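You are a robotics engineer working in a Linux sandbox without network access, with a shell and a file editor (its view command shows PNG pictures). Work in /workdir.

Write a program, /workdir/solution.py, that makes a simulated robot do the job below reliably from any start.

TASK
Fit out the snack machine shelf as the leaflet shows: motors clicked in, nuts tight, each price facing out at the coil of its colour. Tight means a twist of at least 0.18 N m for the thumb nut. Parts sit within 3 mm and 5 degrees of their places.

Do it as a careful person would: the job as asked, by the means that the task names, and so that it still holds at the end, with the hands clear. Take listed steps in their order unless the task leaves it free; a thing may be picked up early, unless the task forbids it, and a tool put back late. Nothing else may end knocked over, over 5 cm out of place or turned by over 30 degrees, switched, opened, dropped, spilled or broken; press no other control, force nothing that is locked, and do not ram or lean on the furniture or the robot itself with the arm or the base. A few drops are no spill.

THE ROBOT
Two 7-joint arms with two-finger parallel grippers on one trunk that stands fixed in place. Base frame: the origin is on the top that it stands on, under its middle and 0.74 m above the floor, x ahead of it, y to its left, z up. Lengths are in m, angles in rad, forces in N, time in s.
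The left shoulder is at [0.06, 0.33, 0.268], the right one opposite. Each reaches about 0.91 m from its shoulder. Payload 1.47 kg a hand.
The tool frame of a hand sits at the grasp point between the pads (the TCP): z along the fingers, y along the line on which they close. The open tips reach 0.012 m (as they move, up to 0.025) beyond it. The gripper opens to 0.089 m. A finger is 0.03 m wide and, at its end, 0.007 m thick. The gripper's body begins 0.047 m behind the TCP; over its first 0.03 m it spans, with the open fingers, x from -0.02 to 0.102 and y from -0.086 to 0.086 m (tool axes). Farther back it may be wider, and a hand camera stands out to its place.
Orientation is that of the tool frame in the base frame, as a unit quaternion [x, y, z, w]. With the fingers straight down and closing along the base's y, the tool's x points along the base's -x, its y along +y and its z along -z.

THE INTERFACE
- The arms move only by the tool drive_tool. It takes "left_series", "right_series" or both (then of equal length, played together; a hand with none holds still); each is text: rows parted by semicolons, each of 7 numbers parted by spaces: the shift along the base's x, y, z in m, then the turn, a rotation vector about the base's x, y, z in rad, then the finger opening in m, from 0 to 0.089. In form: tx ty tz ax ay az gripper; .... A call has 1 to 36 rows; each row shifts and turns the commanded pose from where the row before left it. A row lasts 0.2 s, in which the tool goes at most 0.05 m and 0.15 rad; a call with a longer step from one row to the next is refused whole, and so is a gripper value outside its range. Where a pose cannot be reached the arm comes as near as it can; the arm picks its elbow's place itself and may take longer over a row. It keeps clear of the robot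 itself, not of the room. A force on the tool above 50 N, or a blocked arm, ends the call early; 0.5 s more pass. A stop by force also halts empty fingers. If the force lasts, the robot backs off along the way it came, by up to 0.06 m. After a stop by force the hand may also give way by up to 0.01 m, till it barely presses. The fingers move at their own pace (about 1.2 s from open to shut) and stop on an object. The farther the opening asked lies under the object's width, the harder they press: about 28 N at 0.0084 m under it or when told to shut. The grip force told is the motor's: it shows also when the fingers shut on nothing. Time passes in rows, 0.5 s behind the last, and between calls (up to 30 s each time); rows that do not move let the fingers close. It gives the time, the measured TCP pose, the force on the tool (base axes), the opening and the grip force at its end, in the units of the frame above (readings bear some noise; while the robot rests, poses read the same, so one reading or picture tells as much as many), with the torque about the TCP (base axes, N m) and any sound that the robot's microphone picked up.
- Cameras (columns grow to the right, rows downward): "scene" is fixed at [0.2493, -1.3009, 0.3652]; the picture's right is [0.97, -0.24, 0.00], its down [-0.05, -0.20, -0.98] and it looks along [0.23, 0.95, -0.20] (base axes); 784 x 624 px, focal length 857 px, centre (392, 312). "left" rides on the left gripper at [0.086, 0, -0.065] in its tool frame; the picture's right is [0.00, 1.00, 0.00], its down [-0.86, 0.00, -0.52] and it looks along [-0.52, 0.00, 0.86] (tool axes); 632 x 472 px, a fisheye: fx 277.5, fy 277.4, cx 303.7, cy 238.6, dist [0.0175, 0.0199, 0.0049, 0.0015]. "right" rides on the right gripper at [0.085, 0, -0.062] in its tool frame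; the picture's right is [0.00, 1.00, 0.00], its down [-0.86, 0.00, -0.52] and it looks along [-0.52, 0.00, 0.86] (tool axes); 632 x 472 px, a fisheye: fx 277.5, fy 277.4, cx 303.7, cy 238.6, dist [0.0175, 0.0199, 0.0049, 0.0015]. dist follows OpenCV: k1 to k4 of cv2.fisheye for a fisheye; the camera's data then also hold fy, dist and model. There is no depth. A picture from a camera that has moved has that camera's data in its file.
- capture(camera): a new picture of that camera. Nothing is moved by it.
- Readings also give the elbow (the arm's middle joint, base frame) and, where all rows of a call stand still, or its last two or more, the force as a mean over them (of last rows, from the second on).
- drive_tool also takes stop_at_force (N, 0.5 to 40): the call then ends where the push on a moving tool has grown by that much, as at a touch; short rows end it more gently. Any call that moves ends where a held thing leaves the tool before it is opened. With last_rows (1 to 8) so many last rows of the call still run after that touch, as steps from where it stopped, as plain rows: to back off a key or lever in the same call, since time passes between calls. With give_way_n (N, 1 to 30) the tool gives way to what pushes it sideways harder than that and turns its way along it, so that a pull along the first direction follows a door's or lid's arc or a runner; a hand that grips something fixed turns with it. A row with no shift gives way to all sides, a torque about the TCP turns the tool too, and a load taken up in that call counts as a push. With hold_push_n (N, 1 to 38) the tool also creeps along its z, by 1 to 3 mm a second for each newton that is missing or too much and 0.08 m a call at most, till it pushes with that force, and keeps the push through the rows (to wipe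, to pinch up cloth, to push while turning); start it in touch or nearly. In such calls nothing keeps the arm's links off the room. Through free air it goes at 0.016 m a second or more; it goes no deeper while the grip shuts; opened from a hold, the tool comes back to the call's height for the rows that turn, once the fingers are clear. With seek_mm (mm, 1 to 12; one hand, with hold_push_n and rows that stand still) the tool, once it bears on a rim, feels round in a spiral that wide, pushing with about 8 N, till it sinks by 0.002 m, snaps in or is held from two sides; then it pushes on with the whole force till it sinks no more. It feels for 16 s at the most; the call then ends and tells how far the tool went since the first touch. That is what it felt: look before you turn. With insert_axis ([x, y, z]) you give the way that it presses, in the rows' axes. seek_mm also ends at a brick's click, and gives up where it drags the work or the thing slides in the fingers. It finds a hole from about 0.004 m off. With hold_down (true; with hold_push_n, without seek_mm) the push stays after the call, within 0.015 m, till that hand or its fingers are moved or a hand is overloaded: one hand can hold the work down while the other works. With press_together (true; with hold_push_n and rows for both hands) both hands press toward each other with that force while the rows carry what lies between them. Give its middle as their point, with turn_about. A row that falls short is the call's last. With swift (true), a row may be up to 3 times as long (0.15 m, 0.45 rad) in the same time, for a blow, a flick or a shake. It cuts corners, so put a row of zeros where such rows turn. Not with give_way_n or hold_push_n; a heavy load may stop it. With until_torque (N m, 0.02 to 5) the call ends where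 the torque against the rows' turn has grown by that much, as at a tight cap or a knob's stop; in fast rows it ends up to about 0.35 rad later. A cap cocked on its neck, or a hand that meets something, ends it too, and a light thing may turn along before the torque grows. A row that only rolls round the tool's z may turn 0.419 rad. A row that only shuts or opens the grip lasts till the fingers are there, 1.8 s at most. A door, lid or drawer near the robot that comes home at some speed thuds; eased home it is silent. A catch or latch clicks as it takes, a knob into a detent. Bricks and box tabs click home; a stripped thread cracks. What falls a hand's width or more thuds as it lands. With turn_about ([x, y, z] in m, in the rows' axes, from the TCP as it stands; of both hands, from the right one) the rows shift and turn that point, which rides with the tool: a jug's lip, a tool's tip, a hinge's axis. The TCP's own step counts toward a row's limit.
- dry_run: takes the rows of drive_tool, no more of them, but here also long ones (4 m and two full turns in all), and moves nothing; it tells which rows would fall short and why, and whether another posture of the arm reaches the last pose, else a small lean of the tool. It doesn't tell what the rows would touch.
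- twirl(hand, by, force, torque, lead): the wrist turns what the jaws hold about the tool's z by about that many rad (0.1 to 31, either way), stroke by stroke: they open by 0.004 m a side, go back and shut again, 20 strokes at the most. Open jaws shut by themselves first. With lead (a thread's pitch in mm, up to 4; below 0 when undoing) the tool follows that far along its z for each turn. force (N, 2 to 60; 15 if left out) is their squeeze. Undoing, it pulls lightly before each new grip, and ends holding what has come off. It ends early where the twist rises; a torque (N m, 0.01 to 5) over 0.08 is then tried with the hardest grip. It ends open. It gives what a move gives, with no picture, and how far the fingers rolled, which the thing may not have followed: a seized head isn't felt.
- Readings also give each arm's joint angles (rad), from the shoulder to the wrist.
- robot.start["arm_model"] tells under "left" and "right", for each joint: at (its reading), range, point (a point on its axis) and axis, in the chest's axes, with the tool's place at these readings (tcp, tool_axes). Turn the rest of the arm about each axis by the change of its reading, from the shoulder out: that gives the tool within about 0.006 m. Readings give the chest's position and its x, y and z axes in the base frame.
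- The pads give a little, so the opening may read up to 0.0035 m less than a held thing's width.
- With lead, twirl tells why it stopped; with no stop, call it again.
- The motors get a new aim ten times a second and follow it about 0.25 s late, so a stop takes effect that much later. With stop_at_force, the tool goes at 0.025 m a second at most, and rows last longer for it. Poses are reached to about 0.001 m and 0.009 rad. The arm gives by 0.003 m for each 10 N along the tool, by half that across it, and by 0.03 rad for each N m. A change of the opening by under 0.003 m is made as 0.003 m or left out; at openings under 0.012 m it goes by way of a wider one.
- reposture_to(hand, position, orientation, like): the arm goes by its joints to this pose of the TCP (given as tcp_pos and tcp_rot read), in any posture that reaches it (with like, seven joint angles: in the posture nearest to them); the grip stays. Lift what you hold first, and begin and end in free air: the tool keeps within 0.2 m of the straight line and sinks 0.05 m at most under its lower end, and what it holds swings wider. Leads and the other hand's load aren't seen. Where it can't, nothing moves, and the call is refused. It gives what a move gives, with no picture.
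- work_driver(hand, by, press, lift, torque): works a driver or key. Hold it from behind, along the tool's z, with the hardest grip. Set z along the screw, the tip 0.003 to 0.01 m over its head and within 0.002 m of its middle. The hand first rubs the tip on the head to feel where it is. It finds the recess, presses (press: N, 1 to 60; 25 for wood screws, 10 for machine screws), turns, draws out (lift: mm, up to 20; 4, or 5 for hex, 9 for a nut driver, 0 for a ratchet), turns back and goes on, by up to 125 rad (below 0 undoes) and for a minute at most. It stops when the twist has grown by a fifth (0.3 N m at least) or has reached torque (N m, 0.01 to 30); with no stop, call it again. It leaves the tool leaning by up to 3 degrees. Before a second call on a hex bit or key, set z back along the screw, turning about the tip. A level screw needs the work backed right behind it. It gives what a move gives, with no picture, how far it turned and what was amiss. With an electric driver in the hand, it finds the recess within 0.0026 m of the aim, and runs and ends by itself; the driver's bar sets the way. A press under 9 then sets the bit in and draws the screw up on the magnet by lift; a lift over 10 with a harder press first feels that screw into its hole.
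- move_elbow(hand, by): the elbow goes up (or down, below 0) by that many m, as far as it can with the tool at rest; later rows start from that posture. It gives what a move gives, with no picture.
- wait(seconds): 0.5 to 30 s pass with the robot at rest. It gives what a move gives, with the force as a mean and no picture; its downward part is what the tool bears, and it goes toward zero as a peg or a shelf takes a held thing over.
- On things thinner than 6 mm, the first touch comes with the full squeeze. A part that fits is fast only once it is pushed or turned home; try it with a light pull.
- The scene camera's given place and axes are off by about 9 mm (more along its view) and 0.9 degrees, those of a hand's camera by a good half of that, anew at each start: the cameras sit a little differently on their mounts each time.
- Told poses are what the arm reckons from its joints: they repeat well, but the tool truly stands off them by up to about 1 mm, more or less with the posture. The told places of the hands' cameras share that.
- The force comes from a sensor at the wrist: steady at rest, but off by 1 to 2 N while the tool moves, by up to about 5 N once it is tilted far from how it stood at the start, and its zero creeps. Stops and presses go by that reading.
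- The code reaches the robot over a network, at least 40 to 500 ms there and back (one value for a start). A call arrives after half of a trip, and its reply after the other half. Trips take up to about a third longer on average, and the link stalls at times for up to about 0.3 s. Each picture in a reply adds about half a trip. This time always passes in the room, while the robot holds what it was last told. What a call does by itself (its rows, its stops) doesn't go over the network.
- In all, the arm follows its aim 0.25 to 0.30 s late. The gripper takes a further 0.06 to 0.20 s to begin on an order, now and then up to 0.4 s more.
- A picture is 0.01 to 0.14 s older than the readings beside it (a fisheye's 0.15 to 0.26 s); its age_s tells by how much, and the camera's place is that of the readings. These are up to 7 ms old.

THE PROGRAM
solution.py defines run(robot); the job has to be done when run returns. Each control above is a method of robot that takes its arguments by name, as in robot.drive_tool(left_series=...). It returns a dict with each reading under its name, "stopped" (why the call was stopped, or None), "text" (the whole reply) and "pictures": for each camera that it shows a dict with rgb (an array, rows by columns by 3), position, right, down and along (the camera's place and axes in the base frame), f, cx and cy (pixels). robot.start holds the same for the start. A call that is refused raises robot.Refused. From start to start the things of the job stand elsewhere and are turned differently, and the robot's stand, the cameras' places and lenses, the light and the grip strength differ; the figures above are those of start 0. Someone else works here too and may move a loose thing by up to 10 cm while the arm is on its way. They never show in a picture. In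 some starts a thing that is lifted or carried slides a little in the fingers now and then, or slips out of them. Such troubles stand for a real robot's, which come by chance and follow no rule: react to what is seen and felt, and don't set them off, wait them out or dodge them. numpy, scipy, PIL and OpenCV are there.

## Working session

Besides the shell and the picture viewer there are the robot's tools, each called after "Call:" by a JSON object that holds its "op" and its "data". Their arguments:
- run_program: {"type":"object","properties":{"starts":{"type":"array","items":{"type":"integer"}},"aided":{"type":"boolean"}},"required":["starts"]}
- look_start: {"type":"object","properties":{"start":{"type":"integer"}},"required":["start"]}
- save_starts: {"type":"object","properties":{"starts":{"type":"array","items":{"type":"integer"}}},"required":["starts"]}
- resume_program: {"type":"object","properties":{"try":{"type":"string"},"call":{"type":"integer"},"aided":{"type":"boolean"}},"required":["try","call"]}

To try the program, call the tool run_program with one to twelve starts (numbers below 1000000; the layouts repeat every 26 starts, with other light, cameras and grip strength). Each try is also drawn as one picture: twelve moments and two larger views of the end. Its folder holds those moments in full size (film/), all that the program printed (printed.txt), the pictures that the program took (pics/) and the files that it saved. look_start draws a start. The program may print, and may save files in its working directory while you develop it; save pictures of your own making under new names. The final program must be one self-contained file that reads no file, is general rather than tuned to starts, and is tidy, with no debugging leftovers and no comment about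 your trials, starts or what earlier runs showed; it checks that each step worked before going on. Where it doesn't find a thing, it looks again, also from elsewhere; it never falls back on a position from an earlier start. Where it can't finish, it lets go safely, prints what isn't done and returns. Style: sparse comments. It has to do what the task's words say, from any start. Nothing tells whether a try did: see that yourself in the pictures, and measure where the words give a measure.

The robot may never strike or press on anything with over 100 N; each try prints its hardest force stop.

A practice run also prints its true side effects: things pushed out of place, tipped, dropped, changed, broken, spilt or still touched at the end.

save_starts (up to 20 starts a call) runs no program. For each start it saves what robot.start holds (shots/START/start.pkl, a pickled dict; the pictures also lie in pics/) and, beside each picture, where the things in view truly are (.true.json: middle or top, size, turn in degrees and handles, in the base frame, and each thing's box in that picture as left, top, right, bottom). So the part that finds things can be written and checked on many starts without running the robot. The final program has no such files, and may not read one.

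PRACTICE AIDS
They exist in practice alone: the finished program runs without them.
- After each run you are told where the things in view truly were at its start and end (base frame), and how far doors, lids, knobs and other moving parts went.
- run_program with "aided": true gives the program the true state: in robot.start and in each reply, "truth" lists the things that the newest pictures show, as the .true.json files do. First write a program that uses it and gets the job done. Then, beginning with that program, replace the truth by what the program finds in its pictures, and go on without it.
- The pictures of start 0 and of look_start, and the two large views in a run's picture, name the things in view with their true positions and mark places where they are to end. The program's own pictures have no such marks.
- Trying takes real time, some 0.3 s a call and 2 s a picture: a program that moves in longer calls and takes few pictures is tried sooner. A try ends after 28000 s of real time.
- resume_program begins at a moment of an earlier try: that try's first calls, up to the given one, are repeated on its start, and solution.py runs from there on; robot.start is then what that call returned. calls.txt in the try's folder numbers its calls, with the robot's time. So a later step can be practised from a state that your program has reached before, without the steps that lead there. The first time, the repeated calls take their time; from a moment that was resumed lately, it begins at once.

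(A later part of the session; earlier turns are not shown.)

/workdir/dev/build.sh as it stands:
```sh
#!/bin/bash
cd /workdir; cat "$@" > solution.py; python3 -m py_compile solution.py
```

```bash
cd /workdir; cat src/a_math.py src/b_shape.py src/f_view.py
```

```text
"""Fit out the snack machine shelf: dividers, motors, coils, cover, thumb nuts, price tags."""
import functools
import itertools

import cv2
import numpy as np
from scipy.sparse.csgraph import dijkstra
from scipy.spatial import ConvexHull, cKDTree
from scipy.spatial.transform import Rotation

MM = 0.001
X, Y, Z = np.eye(3)


# ---------------------------------------------------------------- frames

def frame(rotation=np.eye(3), origin=(0, 0, 0)):
    T = np.eye(4)
    T[:3, :3] = rotation
    T[:3, 3] = origin
    return T


def shift(x=0.0, y=0.0, z=0.0):
    return frame(origin=(x, y, z))


def turn(axis, angle):
    return frame(Rotation.from_rotvec(np.asarray(axis, float) * angle).as_matrix())


def twist(v):
    return frame(Rotation.from_rotvec(v[3:]).as_matrix(), v[:3])


def untwist(T):
    return np.r_[T[:3, 3], Rotation.from_matrix(T[:3, :3]).as_rotvec()]


def inv(T):
    return frame(T[:3, :3].T, -T[:3, :3].T @ T[:3, 3])


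def carry(T, points):
    return np.asarray(points, float) @ T[:3, :3].T + T[:3, 3]


def moved(T, by):
    return shift(*by) @ T


def unit(v):
    v = np.asarray(v, float)
    return v / np.maximum(np.linalg.norm(v, axis=-1, keepdims=True), 1e-12)


def norm(v):
    return np.linalg.norm(v, axis=-1)


def wrap(angle):
    return (angle + np.pi) % (2 * np.pi) - np.pi


def heading(T):
    return np.arctan2(T[1, 0], T[0, 0])


def planar(x, y, yaw):
    return shift(x, y) @ turn(Z, yaw)


def hanging(position, yaw, lean=0.0):
    """Tool pose with the fingers down; the camera is on the side that yaw points to and rises with lean."""
    return shift(*position) @ turn(Z, yaw) @ turn(X, np.pi) @ turn(Y, lean)


# ---------------------------------------------------------------- shapes

class Solid:
    """A convex body, given by its corners in mm."""

    def __init__(self, corners, colour):
        self.corners, self.colour = np.array(corners, float) * MM, colour
        hull = ConvexHull(self.corners)
        self.triangles, self.normals = self.corners[hull.simplices], hull.equations[:, :3]
        first = np.unique(np.round(hull.equations, 6) + 0.0, axis=0, return_index=True)[1]
        self.planes = hull.equations[np.sort(first)]
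        on = np.abs(self.corners @ self.planes[:, :3].T + self.planes[:, 3]) < 1e-7
        self.edges = [(*np.flatnonzero(on[:, i] & on[:, j])[:2], i, j)
                      for i, j in itertools.combinations(range(len(self.planes)), 2)
                      if (on[:, i] & on[:, j]).sum() > 1]
        self.outline = np.vstack([np.linspace(self.corners[a], self.corners[b], 6) for a, b, _, _ in self.edges])


def box(xs, ys, zs, colour):
    return Solid(list(itertools.product(xs, ys, zs)), colour)


def prism(outline, axis, span, colour):
    return Solid([np.insert(np.array(p, float), axis, s) for s in span for p in outline], colour)


def ring(radius, count, centre=(0, 0), phase=0.0):
    angles = (np.arange(count) + phase) * 2 * np.pi / count
    return np.c_[np.cos(angles), np.sin(angles)] * radius + centre


class Shape:
    """Convex solids and a wire, sampled along their edges and over their faces."""

    def __init__(self, solids, step=3.0, wire=None, wire_radius=0.0):
        self.solids, self.step = solids, step * MM
        self.corners = np.vstack([s.corners for s in solids])
        self.planes = np.vstack([s.planes for s in solids])
        self.starts = np.cumsum([0] + [len(s.planes) for s in solids[:-1]])
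        self.sample_edges(step * MM)
        self.sample_faces(2 * step * MM)
        self.wire = np.zeros((0, 3)) if wire is None else wire * MM
        self.wire_runs = self.wire if wire is None else unit(np.gradient(wire, axis=0))
        self.wire_radius = wire_radius * MM
        self.cloud = np.vstack([self.corners, self.points, self.patches] + [
            self.wire + sense * self.wire_radius * side for sense in (1, -1) for side in (Y, np.cross(self.wire_runs, Y))])
        self.middle = (self.cloud.min(0) + self.cloud.max(0)) / 2
        self.radius = norm(self.cloud - self.middle).max()

    def sample_edges(self, step):
        rows, offset = [], 0
        for s in self.solids:
            for a, b, i, j in s.edges:
                length = norm(s.corners[a] - s.corners[b])
                count = int(round(length / step)) or int(length > 0.9 * MM)
                rows += [[a + offset, b + offset, (k + 0.5) / count, *s.planes[i, :3], *s.planes[j, :3]]
                         for k in range(count)]
            offset += len(s.corners)
        rows = np.array(rows)
        a, b = self.corners[rows[:, 0].astype(int)], self.corners[rows[:, 1].astype(int)]
        points, n1, n2 = a + (b - a) * rows[:, 2:3], rows[:, 3:6], rows[:, 6:9]
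        bend = (n1 * n2).sum(1, keepdims=True)
        out1, out2, e = unit(n2 - bend * n1), unit(n1 - bend * n2), 0.05 * MM
        flush = [self.inside(points + e * (out - n)) & ~self.inside(points + e * (out + n))
                 for out, n in ((out1, n1), (out2, n2))]
        buried = self.inside(points + e * (n1 - out1)) & self.inside(points + e * (n2 - out2))
        keep = ~(flush[0] | flush[1] | buried)
        self.rows, self.points, self.tangents = rows[keep, :3], points[keep], unit(b - a)[keep]
        self.sides, self.sharp = np.stack([n1, n2], 1)[keep], bend[keep, 0] < 0.8

    def sample_faces(self, step):
        random, found = np.random.default_rng(0), []
        for s in self.solids:
            sides = s.triangles[:, 1:] - s.triangles[:, :1]
            areas = norm(np.cross(sides[:, 0], sides[:, 1])) / 2
            count = int(areas.sum() / step ** 2) + 1
            pick = np.searchsorted(np.cumsum(areas), (np.arange(count) + 0.5) / count * areas.sum())
            points = np.einsum('nk,nkd->nd', random.dirichlet((1, 1, 1), count), s.triangles[pick])
            found.append(np.c_[points, s.normals[pick], np.full(count, s.colour)])
        found = np.vstack(found)
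        found = found[~self.inside(found[:, :3] + 0.05 * MM * found[:, 3:6])]
        self.patches, self.patch_normals, self.patch_colours = found[:, :3], found[:, 3:6], found[:, 6].astype(int)

    def gap(self, points):
        """A lower bound of the distance from each point to the solids; negative inside."""
        heights = points @ self.planes[:, :3].T + self.planes[:, 3]
        return np.maximum.reduceat(heights, self.starts, axis=1).min(1)

    def inside(self, points):
        return self.gap(points) < 0

    def hides(self, eye, points, grown=-0.06 * MM):
        near = self.planes[:, :3] @ eye + self.planes[:, 3] - grown
        far = points @ self.planes[:, :3].T + self.planes[:, 3] - grown
        cut = near / np.where(np.abs(near - far) < 1e-12, 1e-12, near - far)
        enter = np.where(near > 0, np.where(far > 0, 2.0, cut), 0.0)
        leave = np.where((near <= 0) & (far > 0), cut, 1.0)
        return (np.maximum.reduceat(enter, self.starts, axis=1) < np.minimum.reduceat(leave, self.starts, axis=1)).any(1)



# ---------------------------------------------------------------- cameras

MOUNT = frame(Rotation.from_matrix([[0, -0.856, -0.517], [1, 0, 0], [0, -0.517, 0.856]]).as_matrix(), (0.08635, 0, -0.0652))


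class Camera:
    """A fisheye on a hand. Its place on the mount is corrected from its own pictures."""

    def __init__(self, picture):
        self.focal = np.array([picture['f'], picture['fy']], np.float32)
        self.centre = np.array([picture['cx'], picture['cy']], np.float32)
        self.bend = np.array(picture['dist'], np.float32)
        self.size = np.array(picture['rgb'].shape[1::-1])
        self.error, self.doubt, self.masks, self.wood = np.zeros(6), 0.012, {}, None
        grid = (np.dstack(np.meshgrid(*(np.arange(0.5, n, 2) for n in self.size))) - self.centre) / self.focal
        self.grid_shape, grid = grid.shape[:2], grid.reshape(-1, 2)
        angles = np.linspace(0, 1.6, 400)
        angle = np.interp(norm(grid), self.spread(angles), angles)
        self.rays = np.c_[unit(grid) * np.sin(angle)[:, None], np.cos(angle)].astype(np.float32)
        self.rim = norm(grid) > 1.1

    @property
    def mount(self):
        return MOUNT @ twist(self.error)

    def spread(self, angle):
        s, k = angle * angle, self.bend
        return angle * (1 + s * (k[0] + s * (k[1] + s * (k[2] + s * k[3]))))

    def project(self, P):
        r = np.maximum(np.hypot(P[..., 0], P[..., 1]), 1e-9)
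        return P[..., :2] * (self.spread(np.minimum(np.arctan2(r, P[..., 2]), 1.7)) / r)[..., None] * self.focal + self.centre

    def cells(self, pixels):
        """The half-size grid cell of each pixel; those outside fall on the rim."""
        column, row = (pixels[..., 0] * 0.5).astype(np.int32), (pixels[..., 1] * 0.5).astype(np.int32)
        rows, columns = self.grid_shape
        return np.where((column > 1) & (column < columns - 2) & (row > 1) & (row < rows - 2), row * columns + column, 0)

    def cast(self, solids, T, grown=0.0):
        """Depth and colour, over the half-size grid, of solids that stand at T in the camera's frame."""
        depth, colour = np.full(len(self.rays), np.inf, np.float32), np.zeros(len(self.rays), np.uint8)
        grid = np.arange(len(self.rays)).reshape(self.grid_shape)
        for s in solids:
            pixels = self.project(carry(T, s.outline)) / 2
            pad = 2 + grown * 1800
            low, high = np.maximum(pixels.min(0) - pad, 0).astype(int), np.maximum(pixels.max(0) + pad, 0).astype(int)
            cells = grid[low[1]:high[1], low[0]:high[0]].ravel()
            normals = s.planes[:, :3] @ T[:3, :3].T
            slope = normals.astype(np.float32) @ self.rays[cells].T
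            slope[np.abs(slope) < 1e-9] = 1e-9
            cut = (normals @ T[:3, 3] - s.planes[:, 3] + grown).astype(np.float32)[:, None] / slope
            enter, leave = np.where(slope < 0, cut, 0).max(0), np.where(slope > 0, cut, np.inf).min(0)
            hit = (enter < leave) & (enter < depth[cells])
            depth[cells[hit]], colour[cells[hit]] = enter[hit], s.colour
        cells = np.flatnonzero(depth < np.inf).astype(np.int32)
        return cells, depth[cells], colour[cells]

    def hand(self, opening):
        key = round(opening / MM), self.doubt
        if key not in self.masks:
            boxes = hand_boxes(opening) / MM
            boxes[8, 0, 1] = 27
            self.masks[key] = self.cast([box(*b, BLACK) for b in boxes[:9]], inv(self.mount), self.doubt)[:2]
        return self.masks[key]


class View:
    def __init__(self, camera, picture, arm, other_hand):
        self.camera, self.arm, self.opening, self.other_hand = camera, arm, float(arm.read('opening')), other_hand
        told = frame(Rotation.from_matrix(np.c_[picture['right'], picture['down'], picture['along']]).as_matrix(),
                     picture['position']) @ inv(MOUNT)
        self.told = arm.pose @ twist(untwist(inv(arm.pose) @ told) * (0.3, 0.3, 0.3, 0.7, 0.7, 0.7))
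        self.error, self.layers, self.tints, self.edges = np.zeros(6), {}, None, None
        self.image = cv2.GaussianBlur(picture['rgb'], (0, 0), 0.6)

    @property
    def tool(self):
        return self.told @ twist(self.error)

    @property
    def pose(self):
        return self.tool @ self.camera.mount

    def origin(self, holder):
        """The base frame, or the tool frame of a holding arm, in the camera's frame."""
        if holder is self.arm:
            return inv(self.camera.mount)
        return inv(self.pose) if holder is None else inv(self.pose) @ holder.pose

    def seen(self, thing):
        return self.origin(thing.arm) @ thing.pose

    @staticmethod
    def weight(kind, T):
        """Keeps a near view from drowning the others."""
        return norm(T[..., :3, :3] @ kind.mark + T[..., :3, 3]) / 0.3

    def scenery(self, things, hand=True):
        """Depth and colour of what is known to be in the picture, the hands included."""
        camera = self.camera
        depth, colour = np.full(len(camera.rays), 9.0, np.float32), np.full(len(camera.rays), WOOD, np.uint8)
        for thing in [*things, self.other_hand]:
            T = self.seen(thing)
            if thing not in self.layers or np.abs(self.layers[thing][0] - T).max() > 0.0015:
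                self.layers[thing] = T, camera.cast(thing.kind.shape.solids, T)
            cells, depths, colours = self.layers[thing][1]
            front = depths < depth[cells]
            depth[cells[front]], colour[cells[front]] = depths[front], colours[front]
        if hand:
            cells, depths = camera.hand(self.opening)
            front = depths < depth[cells]
            depth[cells[front]], colour[cells[front]] = depths[front], UNSEEN
        depth[camera.rim], colour[camera.rim] = 0, UNSEEN
        return depth, colour

    def edges_near(self, pixels, along, reach):
        """The offset across each edge to the best step in the picture, and how clear that step is."""
        across = np.c_[-along[:, 1], along[:, 0]]
        steps = np.arange(-reach - 1, reach + 1.01, 0.5)
        profile = 0
        for slide in (-1.2, 0, 1.2):
            grid = ((pixels + slide * along)[:, None] + steps[:, None] * across[:, None]).astype(np.float32)
            profile = profile + cv2.remap(self.image, grid, None, cv2.INTER_CUBIC).astype(np.float32) / 3
        slope, steps = norm(profile[:, 2:] - profile[:, :-2]), steps[1:-1]
        peak = (slope[:, 1:-1] >= slope[:, 2:]) & (slope[:, 1:-1] > slope[:, :-2])
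        merit = np.where(peak, np.sqrt(slope[:, 1:-1]) * np.exp(-0.5 * (steps[1:-1] / (0.8 * reach)) ** 2), 0)
        best, rows = merit.argmax(1) + 1, np.arange(len(pixels))
        a, b, c = slope[rows, best - 1], slope[rows, best], slope[rows, best + 1]
        clear = np.clip((b - 4) / 14, 0, 1) * peak.any(1)
        return across, np.where(clear > 0, steps[best] + 0.25 * (a - c) / np.minimum(a - 2 * b + c, -1e-6), 0), clear


# ---------------------------------------------------------------- fitting shapes to edges

LYING = np.array([0.02, 0.02, 1e-5, 1e-4, 1e-4, 0.3])
FREE = np.array([0.02, 0.02, 0.02, 0.3, 0.3, 0.3])
WOBBLE = np.array([2e-4, 2e-4, 2e-4, 7e-4, 7e-4, 7e-4])
MOUNTING = np.array([0.01, 0.01, 0.015, 0.015, 0.015, 0.015])


def outline(view, shape, T, depth):
    """Visible edge points of a shape at T in the camera's frame: points, tangents and which lie on its outline."""
    eye = inv(T)[:3, 3]
    facing = (np.einsum('nkd,nd->nk', shape.sides, unit(eye - shape.points)) > 0.02).sum(1)
    pick = np.where(shape.sharp, facing > 0, facing == 1)
    points, tangents, outer = shape.points[pick], shape.tangents[pick], facing[pick] == 1
    if len(shape.wire):
        runs = shape.wire_runs
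        aside = np.cross(runs, unit(eye - shape.wire))
        pick = norm(aside) > 0.5
        points = np.vstack([points] + [shape.wire[pick] + s * shape.wire_radius * unit(aside[pick]) for s in (1, -1)])
        tangents, outer = np.vstack([tangents, runs[pick], runs[pick]]), np.r_[outer, np.ones(2 * pick.sum(), bool)]
    P = carry(T, points)
    pick = np.flatnonzero(norm(P) < depth[view.camera.cells(view.camera.project(P))] + 0.004)
    pick = pick[~shape.hides(eye, points[pick])]
    return points[pick], tangents[pick], outer[pick]


class Sighting:
    """A thing's edges in one view, as far as they lie before the depth of everything else."""

    def __init__(self, thing, view, depth):
        self.thing, self.view = thing, view
        self.depth = cv2.erode(depth.reshape(view.camera.grid_shape), np.ones((3, 3), np.uint8)).ravel()
        self.chosen, self.slack = None, 0.02 if thing.kind is SHELF else 0.004

    def measure(self, reach):
        T, camera = self.view.seen(self.thing), self.view.camera
        if self.chosen is None or np.abs(self.chosen[0] - T)[:3].max() > self.slack:
            self.chosen = T, outline(self.view, self.thing.kind.shape, T, self.depth)
        self.points, tangents, self.outer = self.chosen[1]
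        if not len(self.points):
            return False
        self.P = carry(T, self.points)
        pixels = camera.project(self.P)
        run = (camera.project(self.P + 1e-4 * tangents @ T[:3, :3].T) - pixels) / 1e-4
        across, self.offset, self.clear = self.view.edges_near(pixels, unit(run), reach)
        self.length = norm(run) * self.thing.kind.shape.step
        self.pull = np.stack([((camera.project(self.P + 1e-5 * e) - pixels) * across).sum(1) / 1e-5 for e in (X, Y, Z)], 1)
        return True

    def support(self):
        """Edge length in pixels that the picture bears out, and the length there is."""
        if not self.measure(1.5):
            return 0.0, 0.0
        length = self.length * np.where(self.outer, 1.0, 0.4)
        return (length * np.minimum(2 * self.clear, 1) * np.exp(-(self.offset / 0.9) ** 2)).sum(), length.sum()


def sight(thing, view, things):
    return Sighting(thing, view, view.scenery([t for t in things if t is not thing])[0])


def fit(sightings, freedom, reaches, views=(), cameras=()):
    """Moves the things in freedom, each within its spread, and the given views and cameras until the edges meet."""
    keys = [*freedom, *views, *cameras]
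    blocks = {key: slice(6 * i, 6 * i + 6) for i, key in enumerate(keys)}
    prior = np.concatenate([*freedom.values()] + [WOBBLE] * len(views) + [MOUNTING] * len(cameras)) ** -2.0
    state = np.concatenate([np.zeros(6 * len(freedom))] + [gear.error for gear in keys[len(freedom):]])
    for reach in reaches:
        terms = []
        for s in sightings:
            if not s.measure(reach):
                continue
            view, thing, parts = s.view, s.thing, {}
            if thing in freedom:
                pull = s.pull @ (view.seen(thing) @ inv(thing.pose))[:3, :3]
                parts[thing] = np.c_[pull, np.cross(carry(thing.pose, s.points) - thing.middle, pull)]
            if view in views and thing.arm is not view.arm:
                pull = s.pull @ view.camera.mount[:3, :3].T
                parts[view] = -np.c_[pull, np.cross(carry(view.camera.mount, s.P), pull)]
            if view.camera in cameras:
                parts[view.camera] = -np.c_[s.pull, np.cross(s.P, s.pull)]
            if parts:
                terms.append((np.r_[tuple(blocks[k] for k in parts)], np.hstack(list(parts.values())),
                              s.offset, s.clear * np.minimum(s.length / 3, 1)))
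        step = np.zeros(len(state))
        for k in range(5):
            normal, target = np.diag(prior), -prior * state
            for columns, J, offset, weight in terms:
                weighted = J.T * weight / (1 + ((offset - J @ step[columns]) / max(0.5, 0.7 * reach * 0.7 ** k)) ** 2) ** 2
                normal[np.ix_(columns, columns)] += weighted @ J
                target[columns] += weighted @ offset
            step = np.linalg.solve(normal, target)
        state += step
        for t in freedom:
            t.pose = shift(*t.middle) @ twist(step[blocks[t]]) @ shift(*-t.middle) @ t.pose
        for gear in keys[len(freedom):]:
            gear.error = state[blocks[gear]].copy()


def finger_sighting(view):
    fingers = Thing(Kind('fingers', BLACK, finger_shape(view.opening)), np.eye(4))
    fingers.arm = view.arm
    sighting = Sighting(fingers, view, view.scenery([], hand=False)[0])
    points, tangents, outer = outline(view, fingers.kind.shape, inv(MOUNT), sighting.depth)
    keep = outer & (points[:, 2] > tip(view.opening) - 0.026)
    sighting.chosen, sighting.slack = (np.eye(4), (points[keep], tangents[keep], outer[keep])), np.inf
    return sighting


def centre_on_fingers(camera, views):
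    """Finds the camera's shift on its mount from the dark outline of the fingers."""
    span = np.arange(-10, 11) * 0.002
    shifts = np.array(list(itertools.product(span, span, 1.5 * span)), np.float32)
    merit = np.zeros(len(shifts))
    for view in views:
        sighting = finger_sighting(view)
        points, tangents, _ = sighting.chosen[1]
        outward = unit(np.cross(tangents, MOUNT[:3, 3] - points)) * 0.8 * MM
        outward[sighting.thing.kind.shape.hides(MOUNT[:3, 3], 2 * (points + outward / 4) - MOUNT[:3, 3])] *= -1
        light = cv2.GaussianBlur(np.log(view.image.mean(2, dtype=np.float32) + 12), (0, 0), 1.2)
        for part in np.array_split(np.arange(len(shifts)), 8):
            outside, inside = (cv2.remap(light, camera.project(carry(inv(MOUNT), points + s * outward).astype(np.float32)
                                                               - shifts[part, None]), None, cv2.INTER_LINEAR) for s in (1, -1))
            merit[part] += np.clip(outside - inside, -0.3, 0.8).sum(1)
    camera.error, camera.doubt = np.r_[shifts[merit.argmax()], 0, 0, 0], 0.003
```

```bash
cd /workdir; cat src/g_find.py; cat dev/build.sh; python3 -m pyflakes --version
```

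```text
# ---------------------------------------------------------------- finding things

WORK_AREA = (-0.3, -1.0), (1.05, 0.65)
# Per colour, against the table's: warmth, its rise with shade, its spread, greenness, its spread, range of lightness.
PALETTE = np.array([
    (0.0, 0.28, 0.035, 0.002, 0.012, -0.3, 0.15), (-0.27, 0.04, 0.03, -0.03, 0.01, -1.9, -0.35),
    (-0.2, 0.03, 0.035, -0.03, 0.01, -2.2, -1.0), (-0.065, 0.07, 0.035, -0.01, 0.012, -0.7, -0.05),
    (-0.23, 0.13, 0.04, -0.02, 0.014, -0.5, 0.15), (-0.17, 0.15, 0.05, -0.02, 0.014, -0.5, 0.25),
    (0.0, 0.2, 0.06, 0.01, 0.014, -1.0, 0.1), (-0.95, 0.2, 0.13, -0.115, 0.02, -1.4, -0.2),
    (0.85, 0.0, 0.11, -0.36, 0.05, -1.4, -0.4), (1.0, 0.0, 0.13, 0.36, 0.06, -1.1, -0.2),
    (-0.03, 0.0, 0.1, 0.46, 0.08, -1.5, -0.4)], np.float32)


def tints(pixels, wood):
    """How well each pixel matches each colour, as eight times its log odds against the best."""
    r, g, b = np.log((pixels + 10) / (wood + 10)).astype(np.float32).T[:, :, None]
    warm, rise, warm_spread, green, green_spread, low, high = PALETTE.T
    light = (r + g + b) / 3
    blur = 1 + np.clip(-light, 0, 1.2)
    off = (((r - b - warm + rise * np.maximum(light, -1.2)) / (warm_spread * blur)) ** 2
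           + ((g - (r + b) / 2 - green) / (green_spread * blur)) ** 2
           + ((light - np.clip(light, low, high)) / 0.25) ** 2)
    odds = -4 * np.log1p(off / 5) - 0.5 * np.log(warm_spread * green_spread * (high - low + 0.5))
    odds[:, GREY] = np.maximum(odds[:, GREY], odds[:, STEEL] - 0.5)  # grey looks colder where it faces the lamps
    return np.clip(8 * (odds - odds.max(1, keepdims=True)), -127, 0).astype(np.int8)


def grain(image):
    """The strength and direction of edges as the cosine and sine of twice their angle, sharp to blurred."""
    gx, gy = (cv2.Sobel(image, cv2.CV_32F, *order, scale=0.25) for order in ((1, 0), (0, 1)))
    xx, yy, xy = (gx * gx).sum(2), (gy * gy).sum(2), (gx * gy).sum(2)
    field = np.dstack([xx - yy, 2 * xy]) / (xx + yy + 250)[..., None]
    field = cv2.resize(field, None, fx=0.5, fy=0.5, interpolation=cv2.INTER_AREA)
    return [(cv2.GaussianBlur(field, (0, 0), blur) * blur).reshape(-1, 2).astype(np.float16) for blur in (0.8, 1.8, 4)]


def ground(view, height=0.0):
    """Where each ray of a view meets a level plane."""
    T = view.pose
    rays = view.camera.rays @ T[:3, :3].T
    return T[:2, 3] + rays[:, :2] * ((height - T[2, 3]) / np.minimum(rays[:, 2:], -0.01))


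def develop(view, bare):
    """Reads a view's colours against those of the table, which may show in the bare cells."""
    pixels = cv2.resize(view.image, None, fx=0.5, fy=0.5, interpolation=cv2.INTER_AREA).reshape(-1, 3).astype(np.float32)
    r, g, b = np.log(pixels + 10).T
    wooden = bare & (pixels[:, 1] > 110) & (np.abs(r - b - 0.33) < 0.17) & (np.abs(g - (r + b) / 2 - 0.04) < 0.08)
    if wooden.sum() > 2500 or view.camera.wood is None:
        view.camera.wood = np.median(pixels[wooden if wooden.any() else bare], axis=0)
    view.tints, view.edges = tints(pixels, view.camera.wood), grain(view.image)


def overhead(view, grid):
    """For a level grid of points: their cells in a view, their distances and the edges there as seen from above."""
    P = carry(inv(view.pose), grid).astype(np.float32)
    pixels = view.camera.project(P)
    cells = view.camera.cells(pixels)
    across = np.sqrt(view.edges[0][cells] @ np.complex64((1, 1j)))
    dy, dx = ((d @ np.complex64((1, -1j)) * across).real for d in np.gradient(pixels, axis=(0, 1)))
    return cells, norm(P), np.abs(across) ** 2 * np.exp(2j * np.arctan2(dy, dx))


def table_sides(views, bases):
    """The four sides of the table top, each as an outward normal and its distance from the origin."""
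    step = 0.005
    grid = np.dstack(np.meshgrid(np.arange(-0.6, 1.5, step), np.arange(-1.5, 1.2, step), 0.0))
    votes, field, weight = 0, 0, 0.1
    for view in views:
        cells, far, edges = overhead(view, grid)
        odds, trust = view.tints / 8, (view.scenery([])[1][cells] != UNSEEN) / far ** 2
        votes = votes + trust * np.tanh((odds[:, WOOD] - np.delete(odds, [WOOD, IVORY, GREY], 1).max(1)) / 2)[cells]
        field, weight = field + trust * edges, weight + trust
    rows, columns = np.nonzero(np.abs(field / weight)[5:-5, 5:-5] > 0.05) + np.array([[5], [5]])
    points, field, wooden = grid[rows, columns, :2], (field / weight)[rows, columns], votes / weight > 0.3

    def side(normal):
        right, up = np.round(4 * normal).astype(int)
        strength = np.clip((field * np.conj(normal @ (1, 1j)) ** 2).real, 0, 0.16) * wooden[rows - up, columns - right]
        profile = np.convolve(np.bincount(((points @ normal + 2.5) * 1000).astype(int), strength, 5000), np.ones(12), 'same')
        profile[:int(((bases @ normal).max() + 2.54) * 1000)] = 0
        last = np.flatnonzero(profile >= 0.45 * profile.max()).max()
        return *normal, (last - 30 + profile[last - 30:last + 1].argmax()) / 1000 - 2.5, profile.max()

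    options = np.array([[side(n) for n in ring(1, 4, phase=phase)] for phase in np.arange(0, 1, 1 / 120)])
    return options[options[..., 3].sum(1).argmax(), :, :3]


def within(sides, points, margin=0.0):
    return (points[..., :2] @ sides[:, :2].T < sides[:, 2] - margin).all(-1)


def nudged(poses, centre, steps):
    """Poses shifted and turned, each about its own copy of a point."""
    turns = Rotation.from_rotvec(steps[:, 3:]).as_matrix()
    arms, out = poses[:, :3, :3] @ centre, poses.copy()
    out[:, :3, :3] = turns @ poses[:, :3, :3]
    out[:, :3, 3] += steps[:, :3] + arms - out[:, :3, :3] @ centre
    return out


def apart(kind, A, B):
    """How far two poses of a kind differ, as the largest shift of its corners."""
    corners = corners_of(kind.bounds[None])
    return min(norm(carry(A, corners) - carry(B @ twin, corners)).max() for twin in kind.twins)


def outlines(view, depth, colour):
    """The cells along the edges of known things."""
    depth, colour = (a.reshape(view.camera.grid_shape) for a in (depth, colour))
    jumps = [cv2.morphologyEx(a, cv2.MORPH_GRADIENT, np.ones((2, 2), np.uint8)) for a in (depth, colour)]
    return ((jumps[0] > 0.04 * depth) | (jumps[1] > 0)).ravel()


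class Search:
    """Looks for one more thing in some views, given the others. A wary search takes no edge of theirs for its own."""

    def __init__(self, views, others, sides, arm=None, wary=False):
        self.views, self.others, self.sides, self.arm = views, others, sides, arm
        self.random, self.layers = np.random.default_rng(0), []
        for view in views:
            depth, colour = view.scenery(others)
            known = (colour != UNSEEN) & ((depth < 9) | within(sides, ground(view)))
            behind = np.take_along_axis(view.tints, np.where(known, colour, 0)[:, None].astype(int), 1)
            gain = np.tanh((view.tints - np.maximum(behind, -32).astype(np.float32)) / 24) * known[:, None]
            if wary:
                gain[depth < 9, GREY] *= 0.3
                depth[outlines(view, depth, colour)] = 0
            self.layers.append((view, depth, gain.astype(np.float16)))

    def seeds(self, kind, heights, count, near=None):
        """Places where the kind's colour shows and is not yet accounted for."""
        step = kind.mark_size / 3
        low, high = WORK_AREA if near is None else (near[:2] - 0.16, near[:2] + 0.16)
        grid = np.stack(np.meshgrid(heights, *(np.arange(a, b, step) for a, b in zip(low, high)), indexing='ij'), -1)
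        points = grid.reshape(-1, 3)[:, [1, 2, 0]]
        total, weight = np.zeros(len(points)), np.full(len(points), 3.0)
        for view, depth, gain in self.layers:
            P = carry(inv(view.pose), points)
            cells = view.camera.cells(view.camera.project(P))
            trust = (norm(P) < depth[cells] + 0.004) / (norm(P) ** 2 + 0.05)
            total, weight = total + trust * np.maximum(gain[cells, kind.colour], 0), weight + trust
        merit = (within(self.sides, points) * (total / weight) ** 2).reshape(grid.shape[:3])
        merit = np.array([cv2.GaussianBlur(level, (0, 0), 1.3) for level in merit]).ravel()
        found = []
        while len(found) < count and merit.max() > (0.15 * found[0][1] if found else 0.002):
            found.append((points[merit.argmax()], merit.max()))
            merit[norm(points - found[-1][0]) < 1.5 * kind.mark_size] = -1
        return [point for point, _ in found]

    def traces(self, kind, rest, count, near=None):
        """Poses at which the edges of the kind's top show, for things that are much like the table in colour."""
        step, points = 0.003, carry(rest, kind.shape.points)
        top = points[:, 2] > points[:, 2].max() - 0.5 * MM
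        height, runs = points[top, 2].mean(), kind.shape.tangents[top] @ rest[:3, :3].T
        low, high = (WORK_AREA if near is None else (near[:2] - 0.25, near[:2] + 0.25))
        grid = np.dstack(np.meshgrid(*(np.arange(a, b, step) for a, b in zip(low, high)), height))
        field, weight = 0, 3.0
        for view, depth, _ in self.layers:
            cells, far, lines = overhead(view, grid)
            trust = (far < depth[cells]) / (far ** 2 + 0.05)
            field, weight = field + trust * lines, weight + trust
        field = field / weight * within(self.sides, grid)
        radius = int(norm(points[:, :2]).max() / step) + 2
        best, yaws, found = np.full(field.shape, -np.inf), np.zeros(field.shape), []
        for yaw in np.radians(np.arange(0, 360, 4)):
            columns, rows = np.round(carry(turn(Z, yaw), points[top])[:, :2] / step).astype(int).T + radius
            stencil = np.zeros((2 * radius + 1, 2 * radius + 1), complex)
            np.add.at(stencil, (rows, columns), -(unit(runs) @ (1, 1j, 0) * np.exp(1j * yaw)) ** 2)
            merit = sum(cv2.filter2D(part(field).astype(np.float32), -1, part(stencil).astype(np.float32))
                        for part in (np.real, np.imag))
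            yaws[merit > best], best = yaw, np.maximum(merit, best)
        for _ in range(count):
            row, column = np.unravel_index(best.argmax(), best.shape)
            centre = planar(*grid[row, column, :2], yaws[row, column])
            found += [centre @ turn(Z, half) @ rest for half in (0, np.pi)]
            best[max(row - 3, 0):row + 4, max(column - 3, 0):column + 4] = -1
        return found

    def rough(self, kind, poses, slack):
        """A quick merit for many poses, blind to what a thing hides of itself."""
        shape, merit = kind.shape, np.zeros(len(poses))
        every, each = len(shape.patches) // 110 + 1, len(shape.points) // 110 + 1
        faces, colours = shape.patches[::every], shape.patch_colours[::every]
        lines = np.vstack([shape.points[::each], shape.wire[::2]])
        tangents = np.vstack([shape.tangents[::each], shape.wire_runs[::2]])
        points = np.vstack([faces, lines, lines + tangents * 2 * MM]).astype(np.float32)
        sides, sharp = shape.sides[::each], shape.sharp[::each]
        for view, depth, gain in self.layers:
            T = (view.origin(self.arm) @ poses).astype(np.float32)
            eye = -np.einsum('nd,ndk->nk', T[:, :3, 3], T[:, :3, :3])
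            P = points @ T[:, :3, :3].transpose(0, 2, 1) + T[:, None, :3, 3]
            far, pixels = np.sqrt(np.einsum('nkd,nkd->nk', P, P)), view.camera.project(P)
            cells = view.camera.cells(pixels[:, :-len(lines)])
            seen = far[:, :-len(lines)] < depth[cells] + 0.004
            a, b = len(faces), len(faces) + len(lines)
            facing = np.maximum(eye @ shape.patch_normals[::every].T - (faces * shape.patch_normals[::every]).sum(1), 0)
            area = facing / far[:, :a] ** 3 * every * (2 * shape.step * view.camera.focal[0]) ** 2
            turned = sum(eye @ n.T > (n * shape.points[::each]).sum(1) for n in (sides[:, 0], sides[:, 1]))
            length = np.c_[np.where(turned == 1, 1, 0.4 * (turned == 2) * sharp) * each * shape.step,
                           np.full((len(poses), len(shape.wire[::2])), 0.012)] / (2 * MM)
            u, v = np.moveaxis(pixels[:, b:] - pixels[:, a:b], -1, 0)
            field = view.edges[np.searchsorted((1.5, 5), slack * view.camera.focal[0] / np.median(far[:, 0]))][cells[:, a:]]
            match = ((v * v - u * u) * field[..., 0] - 2 * u * v * field[..., 1]) / (np.hypot(u, v) + 1e-6)
            merit += (0.004 / kind.mark_size * (seen[:, :a] * area * gain[cells[:, :a], colours]).sum(1)
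                      + (seen[:, a:] * length * match).sum(1)) * view.weight(kind, T)
        return merit

    def climb(self, kind, poses, spread, keep):
        """Random ascent from many poses; gives the best ones that differ from each other."""
        slack = max(spread[:3].max(), 0.5 * spread[3:].max() * kind.shape.radius)
        merit = np.concatenate([self.rough(kind, poses[i:i + 500], slack) for i in range(0, len(poses), 500)])
        scales = np.geomspace(1, 0.0006 / slack, int(2.6 * np.log(slack / 0.0004)) + 1)
        for scale, count in zip(scales, np.geomspace(90, 10, len(scales))):
            poses = self.distinct(kind, poses, merit, max(count, keep))
            tries = int(np.clip(300 / len(poses), 10, 40))
            steps = self.random.normal(size=(len(poses), tries, 6)) * spread * scale
            steps[:, 0] = 0
            trials = nudged(np.repeat(poses, tries, 0), kind.mark, steps.reshape(-1, 6))
            merit = self.rough(kind, trials, slack * scale).reshape(len(poses), tries)
            poses, merit = trials[np.arange(len(poses)) * tries + merit.argmax(1)], merit.max(1)
        return self.distinct(kind, poses, merit, keep)

    @staticmethod
    def distinct(kind, poses, merit, count):
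        marks = corners_of(kind.bounds[None])[[0, 3, 5, 6]] if len(kind.twins) < 3 else np.array([(0, 0, 0), (0, 0, 0.02)])
        marks = marks @ poses[:, :3, :3].transpose(0, 2, 1) + poses[:, None, :3, 3]
        chosen, merit = [], merit.copy()
        while len(chosen) < count and merit.max() > -np.inf:
            chosen.append(merit.argmax())
            merit[norm(marks - marks[chosen[-1]]).max(1) < min(0.35 * kind.mark_size, 0.012)] = -np.inf
        return poses[chosen]

    def judge(self, kind, pose, freedom, reaches=(3, 2, 1.5)):
        """Fits a thing to the edges; gives it with its merit and the share of its edges and colour that show."""
        thing = Thing(kind, pose)
        thing.arm = self.arm
        sightings = [Sighting(thing, view, depth) for view, depth, _ in self.layers]
        fit(sightings, {thing: freedom}, reaches)
        sums = np.zeros(4)
        for s, (view, depth, gain) in zip(sightings, self.layers):
            T = view.seen(thing)
            cells, depths, colours = view.camera.cast(kind.shape.solids, T)
            front = depths < depth[cells] + 0.002
            sums += np.r_[s.support(), 4 * gain[cells[front], colours[front]].sum(dtype=float), 4 * front.sum()] * view.weight(kind, T)
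        thing.merit = sums[0] - 0.3 * sums[1] + 0.004 / kind.mark_size * sums[2]
        thing.edge_share, thing.colour_share, thing.extent = sums[0] / (sums[1] + 8), sums[2] / (sums[3] + 30), sums[1]
        return thing

    def near(self, kind, poses, spread, freedom, keep=3):
        """The likeliest thing near any of the poses."""
        things = [self.judge(kind, pose, freedom) for pose in [*self.climb(kind, np.array(poses), spread, keep), poses[0]]]
        return max(things, key=lambda t: t.merit)

    def slide(self, thing, axis, span, freedom):
        """Settles a thing along an axis on which its long edges tell nothing."""
        kind, steps = thing.kind, np.arange(span[0], span[1] + 0.1, 1.5) * MM
        trials = [self.judge(kind, moved(thing.pose, step * axis), freedom, (2, 1.5)) for step in steps]
        merits = np.array([t.merit for t in trials])
        weights = np.exp((merits - merits.max()) / (2 + 0.015 * abs(merits.max())))
        best = trials[merits.argmax()]
        along = np.array([(t.middle - best.middle) @ axis for t in trials])
        return self.judge(kind, moved(best.pose, np.average(along, weights=weights * (np.abs(along) < 4 * MM)) * axis), freedom, (2, 1.5))

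    def buried(self, kind, pose):
        points = carry(pose, kind.shape.patches[::5])
        return any(t.kind.shape.inside(carry(inv(t.placed), points)).mean() > 0.2 for t in self.others)

    def best(self, kind, poses, spread, freedom):
        """The same, with its lead over the ways to mistake it."""
        first = self.near(kind, poses, spread, freedom, 4)
        others = [moved(T, (0, 0, kind.foot(first.pose) - kind.foot(T))) for T in first.pose @ np.reshape(kind.mixups, (-1, 4, 4))]
        others = self.climb(kind, np.array(others), spread / 3, len(others)) if others else []
        things = sorted([first] + [self.judge(kind, pose, freedom) for pose in others], key=lambda t: -t.merit)
        things[0].lead = things[0].merit - (things[1].merit if things[1:] else 0)
        return things[0]

    def guesses(self, kind, rests, near, lifts=(0,)):
        if kind.colour == GREY:
            poses = [pose for rest in rests for lift in lifts for pose in self.traces(kind, moved(rest, lift * Z), 30, near)]
            return [pose for pose in poses if not self.buried(kind, pose)], 0.004, 0.03
        heights = np.unique(np.round([carry(rest, kind.mark)[2] + lift for rest in rests for lift in lifts], 2))
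        step = np.clip(0.012 / kind.shape.radius, 0.12, 0.3)
        poses = [planar(*seed[:2], yaw) @ moved(rest, (*-mark[:2], min(lifts, key=lambda lift: abs(mark[2] + lift - seed[2]))))
                 for seed in self.seeds(kind, heights, 4, near) for yaw in np.arange(0, 2 * np.pi / len(kind.twins), step)
                 for rest in rests for mark in [carry(rest, kind.mark)]]
        return poses, 0.3 * kind.mark_size, 0.7 * step

    def lying(self, kind, rests, near=None, shelf=None):
        """The likeliest thing of a kind that lies in one of the given ways, on the table or on the shelf."""
        poses, slack, swing = self.guesses(kind, rests, near)
        if shelf:
            poses = [moved(T, FLOOR * MM * Z * (np.abs(carry(inv(shelf.pose) @ T, kind.shape.middle)[:2]) < (0.11, 0.125)).all())
                     for T in poses]
        return self.best(kind, poses, np.array([slack, slack, 0, 0, 0, swing]), LYING) if poses else None

    def tumbled(self, kind, near, lying):
        """The likeliest thing of a kind in any pose, as when it has fallen onto others."""
        poses, slack, swing = self.guesses(kind, kind.rests, near, (0.01, 0.03, 0.05))
        poses = np.repeat([*poses, *[lying.pose] * 20] if lying else poses, 4, axis=0)
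        if not len(poses):
            return None
        poses = nudged(poses, kind.mark, self.random.normal(size=(len(poses), 6)) * (0, 0, 0.004, 0.3, 0.3, 0))
        found = self.best(kind, poses, np.array([slack, slack, slack, 0.15, 0.15, max(swing, 0.1)]), FREE)
        found.tilted = True
        return found if kind.foot(found.pose) > -0.003 else None
#!/bin/bash
cd /workdir; cat "$@" > solution.py; python3 -m py_compile solution.py
python3.13: No module named pyflakes
```

```bash
cd /workdir; dev/build.sh src/[a-y]_*.py; cp -r src /tmp/src_028; wc solution.py; grep -n "print(\|open(\|import " solution.py
```

```text
  2359  15043 123608 solution.py
2:import functools
3:import itertools
5:import cv2
6:import numpy as np
7:from scipy.sparse.csgraph import dijkstra
8:from scipy.spatial import ConvexHull, cKDTree
9:from scipy.spatial.transform import Rotation
1673:            print(f'No side view: {snag}')
2320:                print(f'Looking round: {snag}')
2335:                print(f'{kind.name}: {snag}')
2346:                print(f'Standing clear: {snag}')
2355:        print(f'Stopped: {snag}')
2359:    print('Not done: ' + ', '.join(left) if left else 'All parts are fitted.')
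```

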